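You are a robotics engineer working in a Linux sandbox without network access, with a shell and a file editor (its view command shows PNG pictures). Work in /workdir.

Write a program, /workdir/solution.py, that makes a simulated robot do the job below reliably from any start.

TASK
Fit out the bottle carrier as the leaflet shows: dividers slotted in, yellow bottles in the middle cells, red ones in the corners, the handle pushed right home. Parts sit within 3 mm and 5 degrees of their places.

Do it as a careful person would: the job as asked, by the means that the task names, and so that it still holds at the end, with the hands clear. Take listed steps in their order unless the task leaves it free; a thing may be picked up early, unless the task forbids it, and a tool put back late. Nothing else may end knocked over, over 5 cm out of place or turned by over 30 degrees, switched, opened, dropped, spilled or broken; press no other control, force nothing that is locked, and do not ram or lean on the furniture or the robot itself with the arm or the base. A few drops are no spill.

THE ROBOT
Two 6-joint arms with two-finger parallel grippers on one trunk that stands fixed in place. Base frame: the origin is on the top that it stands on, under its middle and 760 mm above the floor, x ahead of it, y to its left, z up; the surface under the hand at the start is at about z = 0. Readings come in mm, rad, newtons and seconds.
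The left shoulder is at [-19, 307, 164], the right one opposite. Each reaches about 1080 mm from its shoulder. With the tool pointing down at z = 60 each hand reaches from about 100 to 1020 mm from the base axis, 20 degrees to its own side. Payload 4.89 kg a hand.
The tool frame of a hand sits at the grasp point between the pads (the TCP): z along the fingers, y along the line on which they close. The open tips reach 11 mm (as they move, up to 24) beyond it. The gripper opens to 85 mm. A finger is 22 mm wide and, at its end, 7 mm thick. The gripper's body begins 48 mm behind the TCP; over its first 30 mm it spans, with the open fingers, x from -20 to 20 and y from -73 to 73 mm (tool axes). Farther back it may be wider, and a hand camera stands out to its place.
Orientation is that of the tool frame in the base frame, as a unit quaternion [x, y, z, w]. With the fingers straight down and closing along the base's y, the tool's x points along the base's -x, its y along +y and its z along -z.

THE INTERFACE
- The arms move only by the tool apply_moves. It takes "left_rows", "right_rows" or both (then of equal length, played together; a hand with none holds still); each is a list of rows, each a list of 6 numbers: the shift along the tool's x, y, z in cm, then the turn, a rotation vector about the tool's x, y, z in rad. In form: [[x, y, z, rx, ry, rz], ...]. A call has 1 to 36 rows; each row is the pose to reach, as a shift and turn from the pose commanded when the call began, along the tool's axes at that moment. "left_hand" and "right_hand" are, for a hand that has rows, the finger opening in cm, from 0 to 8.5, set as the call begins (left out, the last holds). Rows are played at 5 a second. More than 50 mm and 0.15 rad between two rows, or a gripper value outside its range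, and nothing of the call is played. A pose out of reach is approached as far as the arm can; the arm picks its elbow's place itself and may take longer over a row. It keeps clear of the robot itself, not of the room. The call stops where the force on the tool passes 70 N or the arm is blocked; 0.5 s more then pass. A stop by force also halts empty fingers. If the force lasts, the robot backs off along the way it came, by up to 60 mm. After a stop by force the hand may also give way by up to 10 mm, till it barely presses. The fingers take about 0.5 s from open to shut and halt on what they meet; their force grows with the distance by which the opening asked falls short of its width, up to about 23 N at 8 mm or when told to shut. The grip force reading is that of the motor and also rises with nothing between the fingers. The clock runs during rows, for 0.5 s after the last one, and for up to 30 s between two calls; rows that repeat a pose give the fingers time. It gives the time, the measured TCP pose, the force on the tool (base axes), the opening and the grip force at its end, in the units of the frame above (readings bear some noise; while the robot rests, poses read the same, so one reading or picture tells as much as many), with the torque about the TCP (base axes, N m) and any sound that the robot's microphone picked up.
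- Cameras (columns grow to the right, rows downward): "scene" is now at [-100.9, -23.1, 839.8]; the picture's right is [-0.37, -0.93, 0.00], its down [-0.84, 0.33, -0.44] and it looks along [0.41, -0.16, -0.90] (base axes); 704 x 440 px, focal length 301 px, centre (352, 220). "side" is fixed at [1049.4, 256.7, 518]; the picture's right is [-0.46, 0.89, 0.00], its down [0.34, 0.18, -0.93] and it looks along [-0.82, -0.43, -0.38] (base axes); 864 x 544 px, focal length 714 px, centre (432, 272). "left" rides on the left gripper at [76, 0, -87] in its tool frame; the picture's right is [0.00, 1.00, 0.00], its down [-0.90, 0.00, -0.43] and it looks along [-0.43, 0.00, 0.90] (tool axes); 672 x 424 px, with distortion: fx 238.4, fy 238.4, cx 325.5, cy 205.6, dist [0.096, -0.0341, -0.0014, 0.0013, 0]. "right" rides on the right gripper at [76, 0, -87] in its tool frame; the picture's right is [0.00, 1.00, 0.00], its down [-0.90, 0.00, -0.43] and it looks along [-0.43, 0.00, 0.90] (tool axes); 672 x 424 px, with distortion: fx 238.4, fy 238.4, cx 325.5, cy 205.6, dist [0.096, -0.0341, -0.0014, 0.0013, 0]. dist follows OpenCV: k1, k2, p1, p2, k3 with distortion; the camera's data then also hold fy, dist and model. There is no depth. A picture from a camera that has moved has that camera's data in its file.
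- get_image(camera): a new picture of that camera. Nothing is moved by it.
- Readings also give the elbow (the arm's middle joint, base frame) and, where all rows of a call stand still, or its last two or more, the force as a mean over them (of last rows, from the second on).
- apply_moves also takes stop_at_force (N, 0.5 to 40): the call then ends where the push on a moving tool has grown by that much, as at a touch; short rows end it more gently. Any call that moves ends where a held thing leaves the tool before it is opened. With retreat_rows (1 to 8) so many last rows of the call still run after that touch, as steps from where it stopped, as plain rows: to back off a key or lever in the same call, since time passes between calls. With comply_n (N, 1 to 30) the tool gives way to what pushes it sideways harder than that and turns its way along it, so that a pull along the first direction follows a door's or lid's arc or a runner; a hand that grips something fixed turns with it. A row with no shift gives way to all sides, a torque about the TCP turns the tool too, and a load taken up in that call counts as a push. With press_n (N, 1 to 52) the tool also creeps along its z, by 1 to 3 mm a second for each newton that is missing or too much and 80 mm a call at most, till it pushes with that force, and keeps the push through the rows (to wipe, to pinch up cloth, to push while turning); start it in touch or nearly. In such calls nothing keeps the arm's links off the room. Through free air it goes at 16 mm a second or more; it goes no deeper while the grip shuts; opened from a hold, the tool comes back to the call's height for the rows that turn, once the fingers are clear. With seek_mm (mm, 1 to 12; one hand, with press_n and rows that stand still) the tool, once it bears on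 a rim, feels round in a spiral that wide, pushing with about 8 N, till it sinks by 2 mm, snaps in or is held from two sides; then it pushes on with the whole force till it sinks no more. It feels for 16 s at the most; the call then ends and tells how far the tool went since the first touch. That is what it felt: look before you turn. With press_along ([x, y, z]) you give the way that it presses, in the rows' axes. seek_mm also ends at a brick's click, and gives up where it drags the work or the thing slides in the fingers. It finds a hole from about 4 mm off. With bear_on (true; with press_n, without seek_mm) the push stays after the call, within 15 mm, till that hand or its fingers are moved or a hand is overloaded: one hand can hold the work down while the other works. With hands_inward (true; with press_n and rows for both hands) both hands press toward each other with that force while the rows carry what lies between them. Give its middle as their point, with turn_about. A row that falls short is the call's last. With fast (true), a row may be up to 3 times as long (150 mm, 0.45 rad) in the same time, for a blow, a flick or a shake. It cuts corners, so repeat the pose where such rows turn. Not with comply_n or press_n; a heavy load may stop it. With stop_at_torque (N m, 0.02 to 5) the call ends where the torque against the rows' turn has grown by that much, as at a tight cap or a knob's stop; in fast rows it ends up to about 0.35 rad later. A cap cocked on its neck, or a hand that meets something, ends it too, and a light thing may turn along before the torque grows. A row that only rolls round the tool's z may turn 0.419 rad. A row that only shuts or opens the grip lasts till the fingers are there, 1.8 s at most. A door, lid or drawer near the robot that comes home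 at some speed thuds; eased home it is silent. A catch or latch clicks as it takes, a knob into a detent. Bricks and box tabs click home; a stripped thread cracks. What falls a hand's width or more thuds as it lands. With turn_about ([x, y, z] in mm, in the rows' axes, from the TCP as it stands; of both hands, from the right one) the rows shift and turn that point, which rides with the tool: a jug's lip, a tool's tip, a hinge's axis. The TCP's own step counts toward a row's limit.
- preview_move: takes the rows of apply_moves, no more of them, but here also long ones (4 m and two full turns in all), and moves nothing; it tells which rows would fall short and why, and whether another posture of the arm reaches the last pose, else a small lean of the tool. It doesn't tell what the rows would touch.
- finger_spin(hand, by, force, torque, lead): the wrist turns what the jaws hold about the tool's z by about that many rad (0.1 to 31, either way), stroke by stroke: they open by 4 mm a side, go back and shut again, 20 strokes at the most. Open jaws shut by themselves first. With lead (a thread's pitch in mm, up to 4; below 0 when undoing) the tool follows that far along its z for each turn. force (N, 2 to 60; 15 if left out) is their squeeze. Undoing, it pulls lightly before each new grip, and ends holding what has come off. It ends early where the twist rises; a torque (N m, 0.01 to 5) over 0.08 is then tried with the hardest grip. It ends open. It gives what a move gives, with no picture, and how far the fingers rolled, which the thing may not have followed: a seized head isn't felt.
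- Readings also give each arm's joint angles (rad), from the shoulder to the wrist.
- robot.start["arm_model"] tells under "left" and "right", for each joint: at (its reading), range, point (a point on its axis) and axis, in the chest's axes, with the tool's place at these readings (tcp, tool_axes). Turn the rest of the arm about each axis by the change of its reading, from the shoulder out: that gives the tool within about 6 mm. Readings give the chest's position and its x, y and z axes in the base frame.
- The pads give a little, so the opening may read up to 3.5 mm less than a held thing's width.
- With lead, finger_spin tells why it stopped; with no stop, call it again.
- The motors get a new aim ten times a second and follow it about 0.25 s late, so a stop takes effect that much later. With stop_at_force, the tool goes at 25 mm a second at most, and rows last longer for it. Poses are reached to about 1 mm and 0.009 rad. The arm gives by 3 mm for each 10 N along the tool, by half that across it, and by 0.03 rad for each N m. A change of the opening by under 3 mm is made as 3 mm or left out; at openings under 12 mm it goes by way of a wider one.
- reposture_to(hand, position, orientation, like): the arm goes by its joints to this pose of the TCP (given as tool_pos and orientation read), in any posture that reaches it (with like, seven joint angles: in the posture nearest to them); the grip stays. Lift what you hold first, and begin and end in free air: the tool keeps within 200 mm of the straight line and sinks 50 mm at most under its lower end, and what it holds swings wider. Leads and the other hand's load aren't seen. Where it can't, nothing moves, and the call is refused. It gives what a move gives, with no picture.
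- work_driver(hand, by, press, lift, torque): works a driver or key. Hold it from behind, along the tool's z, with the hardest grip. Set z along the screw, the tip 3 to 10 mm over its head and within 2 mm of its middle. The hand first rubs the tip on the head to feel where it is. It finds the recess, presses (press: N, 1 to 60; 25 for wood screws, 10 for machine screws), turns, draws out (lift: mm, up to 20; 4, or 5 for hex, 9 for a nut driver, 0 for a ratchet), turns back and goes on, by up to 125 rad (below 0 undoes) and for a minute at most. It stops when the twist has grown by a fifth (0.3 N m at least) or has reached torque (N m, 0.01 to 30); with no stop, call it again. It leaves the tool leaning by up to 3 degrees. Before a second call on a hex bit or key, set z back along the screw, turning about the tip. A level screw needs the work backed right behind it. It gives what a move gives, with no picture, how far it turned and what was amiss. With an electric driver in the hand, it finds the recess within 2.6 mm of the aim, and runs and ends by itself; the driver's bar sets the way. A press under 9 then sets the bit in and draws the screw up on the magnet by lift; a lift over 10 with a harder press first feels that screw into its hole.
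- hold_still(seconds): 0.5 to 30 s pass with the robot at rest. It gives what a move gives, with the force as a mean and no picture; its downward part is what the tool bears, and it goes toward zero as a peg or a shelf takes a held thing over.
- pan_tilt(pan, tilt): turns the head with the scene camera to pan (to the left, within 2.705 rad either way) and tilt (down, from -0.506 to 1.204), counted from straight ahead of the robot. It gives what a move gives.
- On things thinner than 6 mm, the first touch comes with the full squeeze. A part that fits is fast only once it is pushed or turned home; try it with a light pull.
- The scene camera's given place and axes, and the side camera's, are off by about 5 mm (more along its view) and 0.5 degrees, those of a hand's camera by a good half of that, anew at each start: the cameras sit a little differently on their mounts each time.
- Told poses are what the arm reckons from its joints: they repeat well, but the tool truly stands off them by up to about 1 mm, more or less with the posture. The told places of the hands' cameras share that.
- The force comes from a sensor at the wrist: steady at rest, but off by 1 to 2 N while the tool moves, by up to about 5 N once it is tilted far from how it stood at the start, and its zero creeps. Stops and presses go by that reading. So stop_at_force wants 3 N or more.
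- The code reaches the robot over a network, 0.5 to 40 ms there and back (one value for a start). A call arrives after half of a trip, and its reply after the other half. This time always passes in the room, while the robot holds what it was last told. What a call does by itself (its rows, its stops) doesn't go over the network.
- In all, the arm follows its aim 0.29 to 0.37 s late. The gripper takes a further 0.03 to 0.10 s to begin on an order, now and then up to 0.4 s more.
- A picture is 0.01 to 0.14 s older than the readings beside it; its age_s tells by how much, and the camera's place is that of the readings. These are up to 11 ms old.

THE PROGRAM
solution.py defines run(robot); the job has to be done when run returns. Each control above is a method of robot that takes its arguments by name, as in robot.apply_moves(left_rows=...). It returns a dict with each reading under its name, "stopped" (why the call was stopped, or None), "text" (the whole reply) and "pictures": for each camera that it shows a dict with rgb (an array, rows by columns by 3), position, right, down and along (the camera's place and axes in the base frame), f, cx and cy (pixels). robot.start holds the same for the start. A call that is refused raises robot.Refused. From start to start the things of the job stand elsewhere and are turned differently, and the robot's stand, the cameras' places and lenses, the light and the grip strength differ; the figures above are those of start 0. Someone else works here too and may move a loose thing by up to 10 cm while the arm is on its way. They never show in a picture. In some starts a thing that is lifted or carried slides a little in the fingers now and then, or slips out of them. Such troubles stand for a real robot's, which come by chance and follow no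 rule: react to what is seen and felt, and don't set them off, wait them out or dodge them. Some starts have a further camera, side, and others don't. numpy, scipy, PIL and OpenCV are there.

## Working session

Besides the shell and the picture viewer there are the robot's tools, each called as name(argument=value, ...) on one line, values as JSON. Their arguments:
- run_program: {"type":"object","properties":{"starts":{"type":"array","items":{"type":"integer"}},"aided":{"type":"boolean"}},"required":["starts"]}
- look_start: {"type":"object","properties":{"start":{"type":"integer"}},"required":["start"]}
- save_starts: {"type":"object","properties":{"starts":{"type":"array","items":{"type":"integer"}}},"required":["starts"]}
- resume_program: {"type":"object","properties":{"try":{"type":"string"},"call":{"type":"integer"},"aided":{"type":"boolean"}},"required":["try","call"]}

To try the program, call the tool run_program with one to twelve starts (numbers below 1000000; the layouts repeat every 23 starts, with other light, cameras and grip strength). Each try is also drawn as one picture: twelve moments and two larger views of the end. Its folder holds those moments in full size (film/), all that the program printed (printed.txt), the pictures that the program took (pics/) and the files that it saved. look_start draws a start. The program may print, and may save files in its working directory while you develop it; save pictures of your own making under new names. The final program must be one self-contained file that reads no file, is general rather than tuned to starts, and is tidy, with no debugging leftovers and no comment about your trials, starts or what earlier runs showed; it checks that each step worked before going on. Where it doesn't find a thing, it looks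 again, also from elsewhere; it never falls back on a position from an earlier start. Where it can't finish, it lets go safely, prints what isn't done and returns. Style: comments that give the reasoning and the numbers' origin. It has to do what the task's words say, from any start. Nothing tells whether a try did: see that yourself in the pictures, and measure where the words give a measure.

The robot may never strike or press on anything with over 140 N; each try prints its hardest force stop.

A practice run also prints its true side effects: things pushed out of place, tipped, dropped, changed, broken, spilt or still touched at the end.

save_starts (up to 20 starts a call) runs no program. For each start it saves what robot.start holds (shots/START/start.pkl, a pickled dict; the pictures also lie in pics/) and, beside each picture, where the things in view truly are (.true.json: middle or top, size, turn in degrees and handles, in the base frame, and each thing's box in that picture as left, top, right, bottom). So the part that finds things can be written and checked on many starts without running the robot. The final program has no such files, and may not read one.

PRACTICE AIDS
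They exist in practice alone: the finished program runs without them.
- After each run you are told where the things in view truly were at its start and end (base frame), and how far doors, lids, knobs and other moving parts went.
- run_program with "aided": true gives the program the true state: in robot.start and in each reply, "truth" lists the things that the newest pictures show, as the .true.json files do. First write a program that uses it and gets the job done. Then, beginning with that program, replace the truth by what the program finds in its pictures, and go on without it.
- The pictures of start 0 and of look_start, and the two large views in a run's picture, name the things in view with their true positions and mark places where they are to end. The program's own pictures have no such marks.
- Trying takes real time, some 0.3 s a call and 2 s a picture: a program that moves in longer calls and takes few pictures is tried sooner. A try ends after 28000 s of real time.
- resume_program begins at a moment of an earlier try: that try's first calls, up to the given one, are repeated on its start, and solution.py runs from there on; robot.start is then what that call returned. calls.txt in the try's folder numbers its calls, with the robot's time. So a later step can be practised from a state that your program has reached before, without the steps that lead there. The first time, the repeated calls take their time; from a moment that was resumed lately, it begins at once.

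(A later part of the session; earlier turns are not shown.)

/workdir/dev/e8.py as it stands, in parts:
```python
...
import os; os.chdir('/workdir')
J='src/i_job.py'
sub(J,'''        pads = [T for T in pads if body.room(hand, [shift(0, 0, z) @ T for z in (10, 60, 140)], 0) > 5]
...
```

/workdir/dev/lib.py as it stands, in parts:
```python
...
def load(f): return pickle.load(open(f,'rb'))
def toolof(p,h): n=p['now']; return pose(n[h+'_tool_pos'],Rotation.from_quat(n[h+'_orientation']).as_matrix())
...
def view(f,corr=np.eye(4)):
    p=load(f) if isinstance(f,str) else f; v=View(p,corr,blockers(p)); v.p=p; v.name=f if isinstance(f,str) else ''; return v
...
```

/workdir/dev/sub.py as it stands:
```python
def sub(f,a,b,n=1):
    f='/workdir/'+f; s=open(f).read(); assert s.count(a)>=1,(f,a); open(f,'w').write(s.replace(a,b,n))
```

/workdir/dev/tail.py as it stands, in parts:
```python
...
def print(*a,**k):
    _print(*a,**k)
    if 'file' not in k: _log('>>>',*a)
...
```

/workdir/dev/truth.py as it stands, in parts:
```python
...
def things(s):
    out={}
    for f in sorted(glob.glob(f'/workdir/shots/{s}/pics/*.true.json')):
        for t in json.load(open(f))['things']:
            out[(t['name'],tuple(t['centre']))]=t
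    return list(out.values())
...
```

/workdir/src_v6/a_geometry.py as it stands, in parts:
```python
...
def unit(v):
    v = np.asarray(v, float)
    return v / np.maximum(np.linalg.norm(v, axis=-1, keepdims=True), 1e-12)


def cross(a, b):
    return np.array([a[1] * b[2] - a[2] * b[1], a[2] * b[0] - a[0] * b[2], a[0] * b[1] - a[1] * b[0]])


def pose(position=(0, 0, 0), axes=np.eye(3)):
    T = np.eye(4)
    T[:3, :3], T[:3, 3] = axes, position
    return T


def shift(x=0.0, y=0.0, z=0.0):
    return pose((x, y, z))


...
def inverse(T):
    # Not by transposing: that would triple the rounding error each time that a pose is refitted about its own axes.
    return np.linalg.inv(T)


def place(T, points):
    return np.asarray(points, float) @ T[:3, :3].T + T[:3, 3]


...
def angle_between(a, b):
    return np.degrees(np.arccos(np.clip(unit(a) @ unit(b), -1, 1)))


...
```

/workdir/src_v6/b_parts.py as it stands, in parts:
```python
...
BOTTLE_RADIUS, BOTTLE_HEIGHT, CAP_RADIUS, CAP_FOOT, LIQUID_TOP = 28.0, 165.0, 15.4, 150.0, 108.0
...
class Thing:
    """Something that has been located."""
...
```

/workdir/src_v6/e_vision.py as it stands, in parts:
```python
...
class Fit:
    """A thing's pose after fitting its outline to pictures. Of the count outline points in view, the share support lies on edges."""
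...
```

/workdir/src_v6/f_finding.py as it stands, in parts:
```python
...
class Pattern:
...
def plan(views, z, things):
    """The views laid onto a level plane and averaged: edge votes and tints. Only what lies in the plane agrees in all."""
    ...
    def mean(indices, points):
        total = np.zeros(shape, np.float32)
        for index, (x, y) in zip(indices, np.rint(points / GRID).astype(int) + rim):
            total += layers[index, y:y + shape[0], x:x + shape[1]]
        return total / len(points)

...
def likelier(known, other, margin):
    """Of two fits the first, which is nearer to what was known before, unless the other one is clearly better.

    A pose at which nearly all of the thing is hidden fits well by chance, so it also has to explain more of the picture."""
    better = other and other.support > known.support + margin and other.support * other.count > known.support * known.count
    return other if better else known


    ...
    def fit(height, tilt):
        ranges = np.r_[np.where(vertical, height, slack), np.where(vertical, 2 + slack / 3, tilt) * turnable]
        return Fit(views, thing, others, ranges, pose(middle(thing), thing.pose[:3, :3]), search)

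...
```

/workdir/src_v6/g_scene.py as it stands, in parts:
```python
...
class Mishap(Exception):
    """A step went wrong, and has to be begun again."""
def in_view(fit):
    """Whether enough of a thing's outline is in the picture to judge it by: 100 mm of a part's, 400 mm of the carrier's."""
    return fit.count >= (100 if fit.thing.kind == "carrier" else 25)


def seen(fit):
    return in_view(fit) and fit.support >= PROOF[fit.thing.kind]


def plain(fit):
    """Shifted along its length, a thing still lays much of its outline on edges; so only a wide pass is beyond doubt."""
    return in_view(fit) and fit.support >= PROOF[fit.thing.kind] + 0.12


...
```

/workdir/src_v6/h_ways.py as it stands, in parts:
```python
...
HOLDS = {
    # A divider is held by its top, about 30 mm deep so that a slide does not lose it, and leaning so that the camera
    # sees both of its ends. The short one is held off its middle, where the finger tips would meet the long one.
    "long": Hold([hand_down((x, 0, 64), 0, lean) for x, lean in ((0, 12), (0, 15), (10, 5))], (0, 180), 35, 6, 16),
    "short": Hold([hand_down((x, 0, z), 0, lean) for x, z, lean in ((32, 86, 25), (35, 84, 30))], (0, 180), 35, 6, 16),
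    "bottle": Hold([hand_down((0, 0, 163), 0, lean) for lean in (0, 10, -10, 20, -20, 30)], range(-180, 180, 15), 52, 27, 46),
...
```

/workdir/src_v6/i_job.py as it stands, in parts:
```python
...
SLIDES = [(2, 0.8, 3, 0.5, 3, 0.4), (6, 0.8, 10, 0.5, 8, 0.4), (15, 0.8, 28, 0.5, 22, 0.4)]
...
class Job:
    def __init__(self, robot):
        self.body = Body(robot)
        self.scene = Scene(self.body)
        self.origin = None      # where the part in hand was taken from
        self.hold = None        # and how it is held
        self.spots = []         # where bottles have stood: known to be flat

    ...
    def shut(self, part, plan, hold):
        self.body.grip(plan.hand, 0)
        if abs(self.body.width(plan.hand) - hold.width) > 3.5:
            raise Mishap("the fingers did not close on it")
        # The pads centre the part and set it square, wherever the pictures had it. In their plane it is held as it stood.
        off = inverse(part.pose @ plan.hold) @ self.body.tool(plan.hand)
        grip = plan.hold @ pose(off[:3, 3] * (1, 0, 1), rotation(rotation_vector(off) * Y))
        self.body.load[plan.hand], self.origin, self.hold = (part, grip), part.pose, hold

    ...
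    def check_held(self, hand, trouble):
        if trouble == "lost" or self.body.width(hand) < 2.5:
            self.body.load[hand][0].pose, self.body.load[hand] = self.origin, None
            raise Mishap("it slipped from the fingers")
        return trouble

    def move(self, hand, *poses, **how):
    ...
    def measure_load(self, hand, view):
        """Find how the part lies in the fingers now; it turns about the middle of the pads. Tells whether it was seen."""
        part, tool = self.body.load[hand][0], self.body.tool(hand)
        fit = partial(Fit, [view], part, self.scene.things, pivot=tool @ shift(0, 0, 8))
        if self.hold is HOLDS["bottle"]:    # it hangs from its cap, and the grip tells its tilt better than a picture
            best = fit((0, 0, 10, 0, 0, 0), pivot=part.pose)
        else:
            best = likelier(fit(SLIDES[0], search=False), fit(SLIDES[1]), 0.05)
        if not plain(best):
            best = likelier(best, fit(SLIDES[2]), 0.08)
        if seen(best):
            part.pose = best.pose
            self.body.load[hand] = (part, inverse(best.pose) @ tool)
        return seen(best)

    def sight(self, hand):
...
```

```bash
cd /workdir/dev; cat > t_mk.py <<'E'
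from lib import *
from collections import Counter
rows=[]
for run in sorted(glob.glob('/workdir/runs/0[34]*')):
    G0=None; n=0
    for f in sorted(glob.glob(run+'/[0-9]*.pkl')):
        nm=os.path.basename(f)
        if 'sight' not in nm and 'set_down' not in nm: G0=None; continue
        p=load(f)
        if not p.get('load') or not p.get('truth'): G0=None; continue
        h,(i,G)=next(iter(p['load'].items())); k,T,c,s=p['things'][i]
        if k!='bottle' or p['now'][h+'_width']>35 or p['camera']!=h: continue
        tool=toolof(p,h); mid=place(tool@inverse(G),(0,0,82.5))
        ts=[t for t in p['truth'] if 'small' in t['name'] and np.linalg.norm(mid-t['centre'])<40]
        if not ts: continue
        t=ts[0]
        if G0 is None: G0=G; n=0
        B=tool@inverse(G0); ex=unit(tool[:3,0]-(tool[:3,0]@B[:3,2])*B[:3,2])
        e=np.array([ex,tool[:3,1],B[:3,2]])@(t['centre']-place(B,(0,0,82.5)))
        lean=np.degrees(np.arcsin(G0[2,0]))
        rows.append(dict(f=f,G0=G0,t=t,e=e,lean=lean,n=n,c=c,h=h)); n+=1
pickle.dump(rows,open('bh.pkl','wb'))
print(len(rows),Counter(round(r['lean']/10)*10 for r in rows),Counter(r['t']['tilt'] for r in rows))
for r in rows:
    if (abs(r['e'][2])>3.5 or abs(r['e'][0])>3 or r['t']['tilt']>1) and '042_start102' not in r['f']: print(r['f'][14:],r['n'],round(r['lean']),r['t']['tilt'],r['e'])
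E
python t_mk.py | cut -c1-120 | head -120
```

```text
720 Counter({0: 425, 20: 232, 10: 56, 30: 7}) Counter({0: 570, 1: 128, 2: 4, 3: 4, 5: 4, 6: 4, 4: 3, 7: 1, 8: 1, 21: 1})
031_start88/039_sight.pkl 0 0 0 [ 0.4  -0.24 -5.1 ]
031_start88/040_sight.pkl 1 0 0 [-0.02 -0.01 -4.7 ]
031_start88/041_sight.pkl 2 0 0 [ 0.26  0.13 -5.3 ]
036_start101/032_sight.pkl 0 0 0 [ 1.02  0.38 -5.6 ]
036_start101/033_sight.pkl 1 0 1 [ 0.7  -0.04 -5.73]
036_start101/034_sight.pkl 2 0 1 [-0.07  0.31 -5.61]
036_start101/038_sight.pkl 0 0 0 [ 0.13  0.11 -5.  ]
036_start101/039_sight.pkl 1 0 0 [-0.48 -0.24 -5.72]
036_start101/040_sight.pkl 2 0 0 [-0.27 -0.03 -5.01]
036_start113/051_sight.pkl 1 0 0 [-0.65 -0.04 -3.81]
036_start113/053_sight.pkl 3 0 1 [ 0.36  0.11 -3.7 ]
036_start153/044_sight.pkl 0 0 0 [-0.09 -0.17 -4.7 ]
036_start153/045_sight.pkl 1 0 0 [-0.31  0.64 -5.2 ]
036_start153/046_sight.pkl 2 0 0 [-0.1  0.7 -5. ]
036_start153/047_sight.pkl 3 0 0 [ 0.3  0.5 -4.9]
038_start114/045_sight.pkl 0 0 1 [  0.42  -1.08 -22.9 ]
038_start114/046_sight.pkl 1 0 0 [  0.18  -0.49 -22.4 ]
038_start114/047_sight.pkl 2 0 0 [  0.06  -0.67 -22.  ]
038_start114/048_sight.pkl 3 0 0 [  0.45  -0.62 -21.9 ]
038_start114/060_sight.pkl 1 20 2 [ 0.7  -0.23  0.2 ]
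038_start130/034_sight.pkl 0 10 0 [-1.44  0.27 -3.8 ]
038_start130/035_sight.pkl 1 10 1 [-1.02 -0.13 -5.1 ]
038_start130/036_sight.pkl 2 10 1 [-0.98 -0.36 -4.7 ]
038_start44/031_sight.pkl 0 20 0 [ 0.14 -0.38 -9.8 ]
038_start44/032_sight.pkl 1 20 0 [  0.08   0.23 -10.  ]
038_start44/033_sight.pkl 2 20 0 [-0.58  0.18 -9.6 ]
038_start44/057_sight.pkl 0 20 0 [-0.78  0.1  -3.8 ]
038_start44/058_sight.pkl 1 20 3 [-0.49  0.15 -3.69]
038_start44/059_sight.pkl 2 20 0 [-1.16  0.47 -4.  ]
038_start44/060_sight.pkl 3 20 0 [-0.76  0.37 -4.  ]
042_start104/045_sight.pkl 0 0 0 [-0.28 -0.04 -4.34]
042_start104/046_sight.pkl 1 0 0 [ 0.5   0.31 -4.64]
042_start104/047_sight.pkl 2 0 0 [ 0.3  -0.63 -4.14]
042_start104/072_sight.pkl 0 10 0 [ 0.97 -0.12 -9.22]
042_start104/073_sight.pkl 1 10 0 [-0.23  0.11 -8.91]
042_start104/074_sight.pkl 2 10 0 [ 0.2  -0.13 -9.  ]
042_start104/075_sight.pkl 3 10 0 [ 0.32  0.06 -9.  ]
042_start109/055_sight.pkl 0 20 1 [-0.4  -0.25 -9.99]
042_start109/056_sight.pkl 1 20 1 [-0.31  0.06 -9.89]
042_start109/057_sight.pkl 2 20 1 [ -0.31   0.16 -10.09]
```

```bash
cd /workdir/dev; cat > t_b2.py <<'E'
from lib import *
rows=load('bh.pkl'); out=[]
rows=[r for k,r in enumerate(rows) if r['n']==0 or abs(r['e'][2])>3.5 or r['t']['tilt']>1 or '042_start102' in r['f'] or k%4==0]
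t0=time.time()
for r in rows:
    p=load(r['f']); v=view(p,p['mount']); things=[Thing(k,T,c) for k,T,c,s in p['things']]
    i,G=p['load'][r['h']]; part=things[i]; tool=toolof(p,r['h']); part.pose=tool@inverse(r['G0']); B=part.pose
    ex=unit(tool[:3,0]-(tool[:3,0]@B[:3,2])*B[:3,2]); ax=np.array([ex,cross(B[:3,2],ex),B[:3,2]]).T
    cap=pose(place(B,(0,0,157.5)),ax)
    res={}
    for nm,rg,kw in(('ax10',(0,0,10,0,0,0),{}),('ax25',(0,0,25,0,0,0),{}),('lat25',(1.5,1.5,25,0,0,0),{}),('tilt',(1.5,1.5,8,0,9,0),{}),('tilt25',(1.5,1.5,25,0,9,0),{})):
        f=Fit([v],part,things,rg,cap,**kw); e=ax.T@(place(f.pose,(0,0,82.5))-r['t']['centre'])
        res[nm]=(f.support,f.count,e,angle_between(f.pose[:3,2],Z),f.numbers)
    out.append((r,res))
pickle.dump(out,open('bh2.pkl','wb')); print(len(out),time.time()-t0)
E
python t_b2.py; cat > t_b3.py <<'E'
from lib import *
out=load('bh2.pkl')
for grp,sel in(('lean0',lambda r:abs(r['lean'])<5),('lean10',lambda r:5<r['lean']<15),('lean20+',lambda r:r['lean']>15)):
  for c in('red','yellow'):
    o=[(r,x) for r,x in out if sel(r) and r['t']['tilt']<=1 and r['c']==c]
    if not o: continue
    print(grp,c,len(o))
    for nm in o[0][1]:
        s=np.array([x[nm][0] for r,x in o]); E=np.array([x[nm][2] for r,x in o])
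        print(f'   {nm:7s} sup',np.percentile(s,[0,5,50]),'ex',E[:,0].mean().round(1),E[:,0].std().round(1),abs(E[:,0]).max().round(1),'ez',E[:,2].mean().round(1),E[:,2].std().round(1),abs(E[:,2]).max().round(1),'bad',(abs(E[:,2])>4).sum(),(abs(E[:,0])>2.5).sum())
for r,x in out:
    if r['t']['tilt']>1: print(r['f'][14:],r['t']['tilt'],r['e'],*[f"| {nm} {x[nm][0]:.2f} {x[nm][2][[0,2]]} {x[nm][3]:.1f}" for nm in('lat25','tilt','tilt25')])
E
python t_b3.py
```

```text
369 88.2701210975647
lean0 red 135
   ax10    sup [0.38 0.46 0.61] ex 0.1 0.7 1.9 ez 0.3 2.4 14.7 bad 5 0
   ax25    sup [0.4  0.48 0.62] ex 0.1 0.7 1.9 ez -0.1 1.1 4.2 bad 1 0
   lat25   sup [0.4  0.53 0.65] ex 0.1 0.6 2.0 ez -0.2 0.9 2.7 bad 0 0
   tilt    sup [0.44 0.52 0.64] ex 0.0 1.1 3.7 ez 0.2 2.7 19.0 bad 4 7
   tilt25  sup [0.47 0.54 0.65] ex 0.0 1.1 3.7 ez -0.3 0.9 2.6 bad 0 7
lean0 yellow 66
   ax10    sup [0.42 0.47 0.62] ex -0.1 0.9 2.2 ez -0.1 1.1 4.8 bad 1 0
   ax25    sup [0.43 0.48 0.62] ex -0.1 0.9 2.2 ez -0.2 1.1 4.9 bad 1 0
   lat25   sup [0.52 0.54 0.65] ex -0.1 0.8 1.7 ez -0.1 1.4 5.2 bad 2 0
   tilt    sup [0.49 0.52 0.66] ex -0.3 1.2 3.6 ez -0.1 1.1 3.7 bad 0 4
   tilt25  sup [0.5  0.53 0.66] ex -0.4 1.2 3.5 ez -0.2 1.2 4.1 bad 1 5
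lean10 red 15
   ax10    sup [0.5  0.52 0.62] ex -0.2 0.5 1.2 ez -0.3 1.4 3.0 bad 0 0
   ax25    sup [0.48 0.51 0.62] ex -0.2 0.5 1.2 ez -0.3 1.5 3.1 bad 0 0
   lat25   sup [0.48 0.51 0.67] ex -0.2 0.5 1.1 ez -0.4 1.1 2.5 bad 0 0
   tilt    sup [0.48 0.52 0.68] ex -0.0 0.7 1.4 ez -0.4 0.9 1.7 bad 0 0
   tilt25  sup [0.48 0.52 0.67] ex -0.1 0.7 1.4 ez -0.6 1.0 1.8 bad 0 0
lean10 yellow 13
   ax10    sup [0.41 0.44 0.58] ex 0.0 0.7 1.4 ez 0.6 2.4 5.8 bad 3 0
   ax25    sup [0.27 0.37 0.58] ex 0.0 0.7 1.4 ez 1.6 5.7 20.5 bad 2 0
   lat25   sup [0.51 0.51 0.58] ex -0.3 0.5 1.5 ez -0.6 0.8 1.8 bad 0 0
   tilt    sup [0.58 0.6  0.67] ex -1.2 0.8 2.4 ez -0.2 1.1 1.7 bad 0 0
   tilt25  sup [0.6  0.6  0.67] ex -1.2 0.8 2.5 ez -0.3 1.1 1.8 bad 0 0
lean20+ red 64
   ax10    sup [0.38 0.45 0.66] ex 0.0 0.8 2.1 ez -0.7 1.6 5.0 bad 3 0
   ax25    sup [0.41 0.47 0.66] ex 0.0 0.8 2.1 ez -0.4 3.4 23.1 bad 4 0
   lat25   sup [0.5  0.57 0.68] ex -0.1 0.6 1.5 ez -1.1 0.9 3.4 bad 0 0
   tilt    sup [0.51 0.55 0.69] ex -0.9 1.4 4.4 ez -0.9 1.1 3.2 bad 0 11
   tilt25  sup [0.51 0.54 0.69] ex -0.9 1.4 4.4 ez -1.0 1.1 3.8 bad 0 12
lean20+ yellow 54
   ax10    sup [0.24 0.29 0.42] ex -0.6 1.1 5.5 ez -0.5 3.0 12.3 bad 3 1
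   ax25    sup [0.28 0.31 0.43] ex -0.6 1.1 5.5 ez -1.4 1.5 4.4 bad 3 1
   lat25   sup [0.37 0.43 0.56] ex -0.6 0.9 5.3 ez -1.6 0.8 3.9 bad 0 1
   tilt    sup [0.33 0.43 0.54] ex -1.9 1.7 4.3 ez -0.6 2.8 12.5 bad 2 25
   tilt25  sup [0.43 0.46 0.56] ex -1.9 1.7 4.5 ez -1.6 1.1 4.1 bad 1 25
038_start114/060_sight.pkl 2 [ 0.7  -0.23  0.2 ] | lat25 0.71 [ 0.12 -2.82] 2.4 | tilt 0.62 [-1.62 -3.33] 1.4 | tilt25 0.60 [-1.75 -3.84] 1.5
038_start44/058_sight.pkl 3 [-0.49  0.15 -3.69] | lat25 0.78 [-0.15 -1.32] 2.9 | tilt 0.77 [-0.11 -0.58] 2.8 | tilt25 0.78 [-0.17 -1.08] 2.8
042_start102/073_sight.pkl 2 [1.77 0.28 1.52] | lat25 0.45 [-1.72 -2.7 ] 1.7 | tilt 0.49 [-0.83 -2.76] 2.5 | tilt25 0.49 [-0.85 -2.94] 2.5
042_start102/074_sight.pkl 3 [2.08 0.56 0.71] | lat25 0.51 [-2.4  -1.65] 1.6 | tilt 0.46 [-0.37 -1.14] 3.0 | tilt25 0.49 [-0.35 -1.17] 3.0
042_start102/075_sight.pkl 3 [3.16 0.67 0.98] | lat25 0.46 [-3.   -1.53] 1.7 | tilt 0.56 [-0.89 -1.98] 3.5 | tilt25 0.56 [-0.82 -2.1 ] 3.6
042_start102/076_sight.pkl 4 [2.64 0.54 1.17] | lat25 0.46 [ -2.4  -11.85] 1.9 | tilt 0.57 [-0.37 -1.04] 3.8 | tilt25 0.57 [-0.36 -1.02] 3.8
042_start102/077_sight.pkl 4 [3.45 0.47 1.16] | lat25 0.49 [-3.12  0.1 ] 1.8 | tilt 0.57 [-0.77 -0.82] 4.0 | tilt25 0.57 [-0.76 -0.81] 4.0
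042_start102/078_sight.pkl 5 [4.45 0.18 1.03] | lat25 0.38 [-4.11  0.11] 1.8 | tilt 0.54 [-1.14 -0.77] 4.5 | tilt25 0.54 [-1.13 -0.71] 4.5
042_start102/079_sight.pkl 5 [ 4.1  -0.14  0.78] | lat25 0.31 [-3.65 -3.4 ] 1.5 | tilt 0.52 [-0.35  0.02] 4.5 | tilt25 0.53 [-0.31  0.15] 4.5
042_start102/080_sight.pkl 6 [ 4.97 -0.32  0.93] | lat25 0.39 [-5.16  0.68] 1.7 | tilt 0.52 [-0.18  0.65] 5.5 | tilt25 0.49 [-0.14  0.91] 5.5
042_start102/081_set_down.pkl 6 [6.02 0.45 1.7 ] | lat25 0.47 [-5.82  0.53] 1.8 | tilt 0.46 [-1.95 -0.7 ] 5.2 | tilt25 0.45 [-1.96 -0.64] 5.2
042_start102/091_sight.pkl 2 [2.33 0.01 0.92] | lat25 0.40 [-1.68 -3.34] 2.2 | tilt 0.41 [-1.03 -3.23] 2.7 | tilt25 0.45 [ 0.14 -3.81] 3.7
042_start102/092_sight.pkl 2 [1.71 0.1  0.24] | lat25 0.46 [-1.39 -1.88] 2.2 | tilt 0.49 [-0.35 -1.75] 3.1 | tilt25 0.50 [-0.36 -1.99] 3.1
042_start102/093_sight.pkl 3 [3.09 0.07 0.24] | lat25 0.42 [ -2.64 -13.08] 1.7 | tilt 0.49 [-0.68 -1.45] 3.5 | tilt25 0.52 [-0.69 -1.89] 3.5
042_start102/094_sight.pkl 4 [3.91 0.6  0.96] | lat25 0.45 [-3.43 -1.52] 2.2 | tilt 0.58 [-1.06 -2.21] 4.4 | tilt25 0.55 [-1.09 -2.48] 4.4
042_start102/095_sight.pkl 5 [ 4.96 -0.28  1.05] | lat25 0.30 [ -4.82 -12.51] 2.0 | tilt 0.55 [-1.1  -1.31] 4.9 | tilt25 0.53 [-1.17 -1.56] 4.9
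042_start102/096_sight.pkl 5 [4.5  0.06 0.83] | lat25 0.37 [-4.68 -1.66] 2.2 | tilt 0.55 [-0.75 -1.63] 5.3 | tilt25 0.56 [-0.8  -1.86] 5.3
042_start102/097_sight.pkl 6 [ 5.56 -0.07  0.64] | lat25 0.42 [-5.74 -1.79] 1.9 | tilt 0.53 [-1.03 -1.14] 5.5 | tilt25 0.53 [-1.06 -1.26] 5.5
042_start102/098_sight.pkl 6 [5.88 0.81 0.54] | lat25 0.32 [-5.83 -7.97] 1.8 | tilt 0.53 [-1.01 -0.36] 5.6 | tilt25 0.53 [-1.1  -0.79] 5.7
042_start102/099_sight.pkl 7 [ 6.1  -0.24  0.37] | lat25 0.34 [-5.82  0.62] 2.2 | tilt 0.54 [-0.64  0.18] 6.4 | tilt25 0.55 [-0.65  0.17] 6.4
042_start102/100_set_down.pkl 8 [6.29 0.15 1.22] | lat25 0.46 [-6.11  0.52] 3.6 | tilt 0.47 [-1.96 -0.5 ] 7.3 | tilt25 0.46 [-1.91 -0.33] 7.3
042_start102/101_set_down.pkl 21 [ 4.35 -0.55  0.6 ] | lat25 0.40 [-4.38  0.42] 17.7 | tilt 0.54 [-1.8  0.1] 20.0 | tilt25 0.56 [-1.77  0.26] 19.9
```

```bash
cd /workdir/dev; cat > t_b4.py <<'E'
from lib import *
out=load('bh2.pkl')
for m in(0.03,0.05,0.07,0.09,0.12):
    for grp,sel in(('upright',lambda r:r['t']['tilt']<=1),('tilted',lambda r:r['t']['tilt']>1)):
        o=[(r,x) for r,x in out if sel(r)]
        pick=[x['tilt25'] if x['tilt25'][0]>x['lat25'][0]+m and x['tilt25'][0]*x['tilt25'][1]>x['lat25'][0]*x['lat25'][1] else x['lat25'] for r,x in o]
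        E=np.array([p[2] for p in pick]); took=sum(p is x['tilt25'] for p,(r,x) in zip(pick,o))
        print(m,grp,len(o),'took',took,'ex>2',(abs(E[:,0])>2).sum(),'ex>3',(abs(E[:,0])>3).sum(),'ez>4',(abs(E[:,2])>4).sum(),'minsup',min(p[0] for p in pick).__round__(2))
for r,x in out:
    if r['t']['tilt']<=1 and x['tilt25'][0]>x['lat25'][0]+0.05: print(r['f'][14:],round(r['lean']),r['c'],*[f"| {nm} {x[nm][0]:.2f} {x[nm][2][[0,2]]} {x[nm][3]:.1f}" for nm in('lat25','tilt25')])
E
python t_b4.py
```

```text
0.03 upright 347 took 71 ex>2 16 ex>3 11 ez>4 2 minsup 0.44
0.03 tilted 22 took 17 ex>2 3 ex>3 2 ez>4 0 minsup 0.45
0.05 upright 347 took 43 ex>2 12 ex>3 9 ez>4 2 minsup 0.43
0.05 tilted 22 took 15 ex>2 3 ex>3 2 ez>4 0 minsup 0.45
0.07 upright 347 took 21 ex>2 7 ex>3 6 ez>4 2 minsup 0.4
0.07 tilted 22 took 14 ex>2 3 ex>3 2 ez>4 0 minsup 0.4
0.09 upright 347 took 11 ex>2 3 ex>3 3 ez>4 2 minsup 0.4
0.09 tilted 22 took 13 ex>2 4 ex>3 3 ez>4 0 minsup 0.4
0.12 upright 347 took 4 ex>2 1 ex>3 1 ez>4 2 minsup 0.37
0.12 tilted 22 took 7 ex>2 10 ex>3 6 ez>4 2 minsup 0.39
031_start73/051_sight.pkl 0 red | lat25 0.58 [-0.32 -0.47] 0.2 | tilt25 0.63 [-0.31 -1.01] 0.5
031_start75/032_sight.pkl 20 yellow | lat25 0.73 [ 0.32 -1.71] 0.1 | tilt25 0.79 [ 0.33 -2.2 ] 0.1
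031_start83/034_sight.pkl 0 yellow | lat25 0.61 [ 0.01 -0.93] 0.1 | tilt25 0.66 [-0.41 -0.26] 0.4
031_start83/049_sight.pkl 0 red | lat25 0.48 [ 0.18 -0.85] 0.4 | tilt25 0.63 [ 1.55 -0.5 ] 1.3
031_start83/056_sight.pkl 0 red | lat25 0.58 [1.45 1.66] 1.0 | tilt25 0.63 [2.05 1.09] 0.5
031_start90/032_sight.pkl 20 yellow | lat25 0.59 [-0.66 -0.82] 0.2 | tilt25 0.69 [-1.8   0.98] 1.8
031_start90/033_sight.pkl 20 yellow | lat25 0.64 [ 0.03 -0.26] 0.5 | tilt25 0.70 [-0.24  0.9 ] 0.2
036_start100/053_sight.pkl 0 red | lat25 0.54 [-0.35 -1.22] 0.2 | tilt25 0.62 [-1.8   0.25] 1.4
036_start101/034_sight.pkl 0 yellow | lat25 0.55 [1.05 0.98] 1.1 | tilt25 0.60 [1.46 2.26] 1.9
036_start101/047_sight.pkl 0 red | lat25 0.40 [ 0.66 -0.82] 0.7 | tilt25 0.47 [ 3.44 -0.79] 1.6
036_start101/054_sight.pkl 0 red | lat25 0.49 [1.04 1.02] 1.2 | tilt25 0.58 [ 2.13 -0.63] 0.2
036_start107/032_sight.pkl 10 yellow | lat25 0.56 [-0.5  -0.77] 0.3 | tilt25 0.76 [-1.63  0.13] 1.3
036_start107/038_sight.pkl 0 yellow | lat25 0.67 [-0.91 -1.59] 0.3 | tilt25 0.74 [-1.48 -1.65] 0.2
036_start107/044_sight.pkl 0 red | lat25 0.56 [0.79 1.12] 0.2 | tilt25 0.67 [-0.26  0.01] 1.1
036_start107/051_sight.pkl 20 red | lat25 0.59 [ 0.15 -0.82] 0.2 | tilt25 0.66 [-0.9  -0.06] 1.0
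036_start113/031_sight.pkl 20 yellow | lat25 0.58 [ 0.64 -0.59] 0.2 | tilt25 0.65 [-1.27 -2.41] 0.7
036_start113/067_sight.pkl 20 red | lat25 0.65 [-1.51 -0.97] 0.4 | tilt25 0.74 [-0.91 -1.47] 0.3
036_start153/033_sight.pkl 10 yellow | lat25 0.55 [-1.11 -1.01] 1.0 | tilt25 0.60 [-1.89 -0.65] 0.3
036_start153/045_sight.pkl 0 red | lat25 0.54 [ 0.68 -0.89] 0.1 | tilt25 0.61 [ 1.09 -1.33] 1.0
036_start153/046_sight.pkl 0 red | lat25 0.53 [1.02 1.88] 0.4 | tilt25 0.59 [ 1.09 -1.19] 0.8
036_start153/047_sight.pkl 0 red | lat25 0.40 [-0.16 -1.23] 0.5 | tilt25 0.60 [ 1.86 -1.27] 1.5
036_start75/034_sight.pkl 20 yellow | lat25 0.67 [ 0.42 -1.7 ] 0.3 | tilt25 0.75 [ 0.26 -2.14] 0.3
036_start84/035_sight.pkl 10 yellow | lat25 0.51 [-0.52 -0.35] 0.5 | tilt25 0.60 [-1.3   0.11] 1.0
036_start84/049_sight.pkl 0 red | lat25 0.49 [-0.03 -0.96] 0.7 | tilt25 0.56 [ 0.16 -1.07] 0.3
036_start84/054_sight.pkl 20 red | lat25 0.50 [-0.68 -1.8 ] 0.3 | tilt25 0.56 [-2.15 -2.17] 1.2
038_start130/034_sight.pkl 10 yellow | lat25 0.52 [0.52 0.59] 0.3 | tilt25 0.70 [-0.64  1.46] 1.5
038_start130/035_sight.pkl 10 yellow | lat25 0.56 [0.09 0.53] 1.6 | tilt25 0.68 [-0.96  1.54] 0.2
038_start130/046_sight.pkl 0 red | lat25 0.59 [0.03 0.66] 0.2 | tilt25 0.64 [-1.02  0.71] 0.7
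038_start130/053_sight.pkl 20 red | lat25 0.58 [-1.08 -0.37] 0.1 | tilt25 0.68 [-1.94 -0.2 ] 0.8
038_start44/052_sight.pkl 0 red | lat25 0.73 [ 0.13 -0.44] 0.7 | tilt25 0.79 [ 0.41 -0.69] 0.2
038_start85/044_sight.pkl 0 red | lat25 0.57 [ 0.25 -0.86] 0.3 | tilt25 0.63 [ 0.6  -1.12] 0.7
038_start85/053_sight.pkl 0 red | lat25 0.56 [ 0.71 -0.67] 0.9 | tilt25 0.63 [ 1.16 -0.74] 0.2
038_start85/060_sight.pkl 0 red | lat25 0.62 [-0.2 -0.6] 0.6 | tilt25 0.71 [ 0.07 -1.  ] 0.3
042_start102/053_sight.pkl 20 yellow | lat25 0.43 [-0.64 -2.29] 0.1 | tilt25 0.49 [-3.53 -1.63] 2.0
042_start102/066_sight.pkl 20 yellow | lat25 0.43 [-0.41 -2.08] 0.1 | tilt25 0.53 [-3.43 -2.47] 1.9
042_start102/067_sight.pkl 20 yellow | lat25 0.42 [-0.87 -0.7 ] 0.1 | tilt25 0.50 [-3.81 -1.64] 1.8
042_start102/068_sight.pkl 20 yellow | lat25 0.46 [-0.33 -2.06] 0.1 | tilt25 0.52 [-3.34 -2.24] 1.9
042_start102/069_sight.pkl 20 yellow | lat25 0.45 [-0.8  -1.71] 0.1 | tilt25 0.53 [-3.61 -2.55] 1.8
042_start102/070_sight.pkl 20 yellow | lat25 0.45 [-0.22 -1.99] 0.1 | tilt25 0.50 [-3.36 -2.57] 2.0
042_start102/071_sight.pkl 20 yellow | lat25 0.44 [-0.8  -0.81] 0.1 | tilt25 0.52 [-3.6  -1.37] 1.9
042_start102/082_set_down.pkl 20 yellow | lat25 0.48 [-5.32  1.03] 4.3 | tilt25 0.54 [-1.53 -0.07] 0.8
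042_start102/090_sight.pkl 20 yellow | lat25 0.37 [-1.21 -3.9 ] 0.4 | tilt25 0.48 [-3.54 -3.44] 1.7
042_start103/034_sight.pkl 0 yellow | lat25 0.75 [0.34 1.56] 0.2 | tilt25 0.82 [-0.17 -1.1 ] 0.6
```

```bash
cd /workdir/dev; python - <<'E'
from sub import sub
sub('src/i_job.py','''        fit = partial(Fit, [view], part, self.scene.things, pivot=tool @ shift(0, 0, 8))
        if self.hold is HOLDS["bottle"]:    # it hangs from its cap, and the grip tells its tilt better than a picture
            best = fit((0, 0, 10, 0, 0, 0), pivot=part.pose)
        else:
            best = likelier(fit(SLIDES[0], search=False), fit(SLIDES[1]), 0.05)
        if not plain(best):
            best = likelier(best, fit(SLIDES[2]), 0.08)
        if seen(best):
            part.pose = best.pose
            self.body.load[hand] = (part, inverse(best.pose) @ tool)
        return seen(best)
''','''        fit = partial(Fit, [view], part, self.scene.things)
        if self.hold is HOLDS["bottle"]:
            # The fingers' width tells that it is there. Hanging from its cap it slides only along its axis, and it
            # tilts only at a touch; till then the grip tells its tilt better than a picture, which may be 2 degrees off.
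            y, z = tool[:3, 1], part.pose[:3, 2]
            cap = pose(place(part.pose, (0, 0, (CAP_FOOT + BOTTLE_HEIGHT) / 2)), np.array([cross(y, z), y, z]).T)
            best = likelier(fit((1.5, 1.5, 25, 0, 0, 0), cap), self.touched and fit((1.5, 1.5, 25, 0, 9, 0), cap), 0.05)
            found = in_view(best)
        else:
            pads = tool @ shift(0, 0, 8)
            best = likelier(fit(SLIDES[0], pads, search=False), fit(SLIDES[1], pads), 0.05)
            best = best if plain(best) else likelier(best, fit(SLIDES[2], pads), 0.08)
            found = seen(best)
        if found:
            part.pose = best.pose
            self.body.load[hand] = (part, inverse(best.pose) @ tool)
        return found
''')
sub('src/i_job.py','''"""Find how the part lies in the fingers now; it turns about the middle of the pads. Tells whether it was seen."""''','''"""Find how the part lies in the fingers now. Tells whether it was seen."""''')
sub('src/i_job.py','''        self.hold = None        # and how it is held
''','''        self.hold = None        # how it is held
        self.touched = False    # and whether it has met anything since
''')
sub('src/i_job.py','''self.body.load[plan.hand], self.origin, self.hold = (part, grip), part.pose, hold''','''self.body.load[plan.hand], self.origin, self.hold, self.touched = (part, grip), part.pose, hold, False''')
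sub('src/i_job.py','''            raise Mishap("it slipped from the fingers")
        return trouble''','''            raise Mishap("it slipped from the fingers")
        self.touched |= trouble == "touched"
        return trouble''')
E
cat state.py; cat t_yaw.py; cat t_fall.py
```

```text
_STATE={'mounts': {'scene': [[0.9999850538478353, -0.004994678614936125, 0.0022237955110609347, 3.4549303528314645], [0.00499467898323437, 0.9999875264986173, 5.387996861429642e-06, 5.1828646583482225], [-0.0022237946838572493, 5.719228370759688e-06, 0.9999975273491902, -4.0724556134279055], [0.0, 0.0, 0.0, 1.0]], 'right': [[0.9999863056588916, 0.00021690089114201667, -0.00522890511343701, -3.6312176982504245], [-0.00022196160461318584, 0.9999995075575168, -0.000967273368846368, -2.5520950214530447], [0.00522869273604631, 0.0009684207388442594, 0.9999858613668218, 1.9572151200492072], [0.0, 0.0, 0.0, 1.0]], 'left': [[0.9999998472501869, 0.00033363575654515263, -0.00044066629652523735, 0.744267875224999], [-0.00033413037589136407, 0.9999993137946361, -0.001122838879302298, -2.1720168590172313], [0.00044029137493871093, 0.00112298594778416, 0.9999992725227685, 3.269641637417313], [0.0, 0.0, 0.0, 1.0]]}, 'things': [('fixtures', [[1.0, 0.0, 0.0, 0.0], [0.0, 1.0, 0.0, 0.0], [0.0, 0.0, 1.0, 0.0], [0.0, 0.0, 0.0, 1.0]], None, False), ('carrier', [[-0.00099696157330006, 0.9999995030336871, 0.0, 224.4341612544805], [-0.9999995030336873, -0.0009969615733000708, 0.0, -15.706069762424411], [0.0, 0.0, 0.9999999999999993, -0.04333746152529727], [0.0, 0.0, 0.0, 1.0]], None, False), ('long', [[-0.00099696157330006, 0.9999995030336873, 0.0, 224.4341612544805], [-0.9999995030336873, -0.000996961573300071, 0.0, -15.706069762424411], [0.0, 0.0, 0.9999999999999993, 7.956662538474697], [0.0, 0.0, 0.0, 1.0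]], None, True), ('short', [[0.9999995030336871, 0.0009969615733001211, 0.0, 224.4012615225616], [-0.000996961573300132, 0.9999995030336873, 0.0, -48.706053362536096], [0.0, 0.0, 0.9999999999999993, 7.956662538474697], [0.0, 0.0, 0.0, 1.0]], None, True), ('short', [[-0.17347047304167965, -0.9848263577823504, 0.0050039983859599515, 389.3776026681884], [0.9848333894205439, -0.17348449161366203, -0.0025152041651848576, -15.045923314573585], [0.003345155473102043, 0.004491791034768858, 0.9999843167510981, 25.43330706965918], [0.0, 0.0, 0.0, 1.0]], None, False), ('bottle', [[1.0, 0.0, 0.0, 220.51555863884818], [0.0, 1.0, 0.0, -198.35157135609143], [0.0, 0.0, 1.0, 13.403871661115616], [0.0, 0.0, 0.0, 1.0]], 'yellow', False), ('bottle', [[1.0, 0.0, 0.0, 222.0252867737826], [0.0, 1.0, 0.0, -374.74908854942163], [0.0, 0.0, 1.0, 13.374683587688168], [0.0, 0.0, 0.0, 1.0]], 'red', False), ('bottle', [[1.0, 0.0, 0.0, 222.17852757734087], [0.0, 1.0, 0.0, -286.64733925838516], [0.0, 0.0, 1.0, 13.183875195174835], [0.0, 0.0, 0.0, 1.0]], 'red', False), ('bottle', [[1.0, 0.0, 0.0, 316.596702589405], [0.0, 1.0, 0.0, -286.90450410595736], [0.0, 0.0, 1.0, 13.65539611278777], [0.0, 0.0, 0.0, 1.0]], 'red', False), ('bottle', [[1.0, 0.0, 0.0, 316.5575394623487], [0.0, 1.0, 0.0, -199.28985279970325], [0.0, 0.0, 1.0, 13.643076009735154], [0.0, 0.0, 0.0, 1.0]], 'red', False), ('bottle', [[1.0, 0.0, 0.0, 316.1252837037597], [0.0, 1.0, 0.0, -375.1751064225847], [0.0, 0.0, 1.0, 13.19583324121028], [0.0, 0.0, 0.0, 1.0]], 'yellow', False), ('handle', [[0.00020684865936974368, 0.9995668391720328, -0.02942942815046615, 165.6172940167108], [0.014053527849023991, -0.02942942815046615, -0.9994680620778901, 374.40901046357953], [-0.9999012229058571, -0.00020684865936973932, -0.014053527849023991, 38.08549502924505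], [0.0, 0.0, 0.0, 1.0]], None, False)], 'load': {'right': (4, [[-0.5409923844323893, 0.001272984606983681, 0.8410265272251215, -54.06771185178191], [-3.7839108973458656e-05, 0.9999988166437433, -0.001537946460078244, -0.024538348420378497], [-0.841027489773289, -0.000863841016980331, -0.5409916960770635, 83.74898150981565], [0.0, 0.0, 0.0, 1.0]])}, 'now': {'stopped': None, 't': 510.0, 'left_tool_pos': [399.6, 285.1, 729.8], 'left_orientation': [0.001, 0.865, -0.002, 0.501], 'left_force': [-1.1, -1.2, -1.4], 'left_torque': [0.1, -0.25, 0.16], 'left_width': 0.0, 'left_grip_force': 28.8, 'left_joint angles': [0.003, -0.567, 0.0, 1.477, 1.958, 1.573, 0.002], 'left_elbow': [-168.9, 414.1, 521.9], 'right_tool_pos': [399.2, -68.5, 109.0], 'right_orientation': [0.671, -0.565, -0.369, -0.308], 'right_force': [-2.0, -3.2, -2.0], 'right_torque': [0.48, -0.11, -0.26], 'right_width': 6.1, 'right_grip_force': 34.4, 'right_joint angles': [0.044, 0.152, 0.0, 2.396, 2.344, 0.581, -1.81], 'right_elbow': [124.0, -410.0, 584.1], "right joints allow a turn about the tool's z of": [4.887, -1.222], 'chest position': [-0.0, 0.0, 164.1], 'chest axes': [[1.0, 0.0, 0.0], [0.0, 1.0, 0.0], [0.0, 0.0, 1.0]], 'head pan, tilt': [0.002, 1.152]}, 'arm_model': {'left': {'at': [0.3468, 0.18972, 0.0, 1.4652, 1.65754, 1.57027, 0.3454], 'range': [[-2.96706, 2.96706], [-1.65806, 1.95477], [0.0, 0.0], [0.03491, 2.86234], [-1.15192, 4.76475], [-2.96706, 2.96706], [-3.05433, 3.05433]], 'point': [[60.0, 420.0, 0.0], [13.1, 290.2, 0.0], [13.1, 290.2, 0.0], [133.0, 386.2, 417.4], [500.4, 253.4, 384.4], [457.2, 134.0, 384.4], [551.5, 99.9, 284.7]], 'axis': [[0.0, 0.0, -1.0], [0.3398, 0.9405, 0.0], [0.0, 0.0, 0.0], [0.3398, 0.9405, 0.0], [-0.3398, -0.9405, 0.0], [0.9405, -0.3398, 0.0025], [-0.0021, 0.0014, 1.0]], 'slides':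 [False, False, False, False, False, False, False], 'tcp': [551.8, 99.7, 142.6], 'tool_axes': [[-1.0, 0.0013, -0.0021], [0.0013, 1.0, -0.0014], [0.0021, -0.0014, -1.0]]}, 'right': {'at': [-0.08849, -0.03124, 0.0, 1.6921, 1.65998, 1.57149, -0.08709], 'range': [[-2.96706, 2.96706], [-1.65806, 1.95477], [0.0, 0.0], [0.03491, 2.86234], [-1.15192, 4.76475], [-2.96706, 2.96706], [-3.05433, 3.05433]], 'point': [[60.0, -420.0, 0.0], [72.2, -282.5, 0.0], [72.2, -282.5, 0.0], [47.4, -411.9, 424.8], [436.3, -446.4, 389.6], [447.5, -319.9, 389.6], [547.0, -328.8, 289.5]], 'axis': [[0.0, 0.0, 1.0], [0.0884, 0.9961, 0.0], [0.0, 0.0, 0.0], [0.0884, 0.9961, 0.0], [-0.0884, -0.9961, 0.0], [-0.9961, 0.0884, 0.0009], [-0.0009, -0.0005, -1.0]], 'slides': [False, False, False, False, False, False, False], 'tcp': [546.9, -328.8, 147.5], 'tool_axes': [[-1.0, 0.0014, 0.0009], [0.0014, 1.0, -0.0005], [-0.0009, -0.0005, -1.0]]}}}
def _run(robot):
    robot.start={**_STATE['now'],'arm_model':_STATE['arm_model']}
    job=Job(robot); s=job.scene; s.things.clear()
    for k,T,c,seated in _STATE['things']:
        t=Thing(k.replace('mast','fixtures'),np.array(T),c); s.things.append(t)
        if k=='carrier': s.carrier=t
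        if seated: s.seats[t]=inverse(s.carrier.pose)@t.pose
    s.mounts.update({k:np.array(v) for k,v in _STATE['mounts'].items()})
    for h,(i,G) in _STATE['load'].items(): job.body.load[h]=(s.things[i],np.array(G)); job.origin=s.things[i].pose; job.hold=HOLDS[s.things[i].kind]
    trial(job)
from fakerun import *
from fakerun import _ch
for n in map(int,sys.argv[2:]):
    kind=sys.argv[1]
    f=Fake(n); job=Job(f); job.scene.survey(first=True); b=job.body; C=job.scene.carrier.pose
    if kind=='short':
        t=[t for t in b.things if t.kind=='long'][0]; t.pose=C@STEPS[0][2]; job.scene.seats[t]=STEPS[0][2]
        t=[t for t in b.things if t.kind=='short'][0]; t.pose=C@STEPS[1][2]; job.scene.seats[t]=STEPS[1][2]
    part=[t for t in job.scene.loose() if t.kind==kind][0]; up=HOLDS['upended '+kind]
    ways=[way for way in ways_onto_end(kind,C) if any(merit(b,h,descent(way[-1]@g),up.opening,part)>4 for h in HANDS for g in up.grips)]
    print(n,C[1,3],len(ways))
    for x,y in ((390,-57),(390,-17),(410,-50),(375,-50)):
        out=[]
        for yaw in range(0,360,20):
            part.pose=pose((x,y,3))@turn(Z,yaw)@turn(X,-90)@shift(0,0,-SHEET_SIZE[kind][1]/2)
            s,p=_ch(b,HANDS,part,HOLDS['fallen '+kind],np.eye(4),ways); out.append(f"{s:3.0f}" if p else '  .')
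        print(x,y,*out,flush=True)
from fakerun import *
rng=np.random.default_rng(int(sys.argv[1]))
for k in range(int(sys.argv[2])):
    n=int(rng.choice([0,8,12,3])); f=Fake(n); job=Job(f); job.scene.survey(first=True); b=job.body; C=job.scene.carrier.pose
    kind=['long','short'][int(rng.random()<.65)]
    if kind=='short':
        t=[t for t in b.things if t.kind=='long'][0]; t.pose=C@STEPS[0][2]; job.scene.seats[t]=STEPS[0][2]
        t=[t for t in b.things if t.kind=='short'][0]; t.pose=C@STEPS[1][2]; job.scene.seats[t]=STEPS[1][2]
    part=[t for t in job.scene.loose() if t.kind==kind][0]
    while True:
        x,y=rng.uniform(330,440),C[1,3]+rng.uniform(-70,110); yaw=(0 if kind=='short' else 90)+rng.normal()*20+180*rng.integers(2)
        part.pose=pose((x,y,3+14*(y>C[1,3]+150)))@turn(Z,yaw)@turn(X,-90)@shift(0,0,-SHEET_SIZE[kind][1]/2)
        if clearance(place_balls(part.pose,PART_BALLS[kind]),[t for t in b.things if t is not part])>5: break
    LOG.clear(); t=time.time(); t0=f.t
    try: job.put_in(kind,None,STEPS[0 if kind=='long' else 2][2]); r='ok'
    except (Mishap,Stuck) as e: r=str(e)
    print(n,kind,round(x),round(y-C[1,3]),round(yaw),*LOG,r,'cpu',round(time.time()-t),'t',round(f.t-t0),flush=True)
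```

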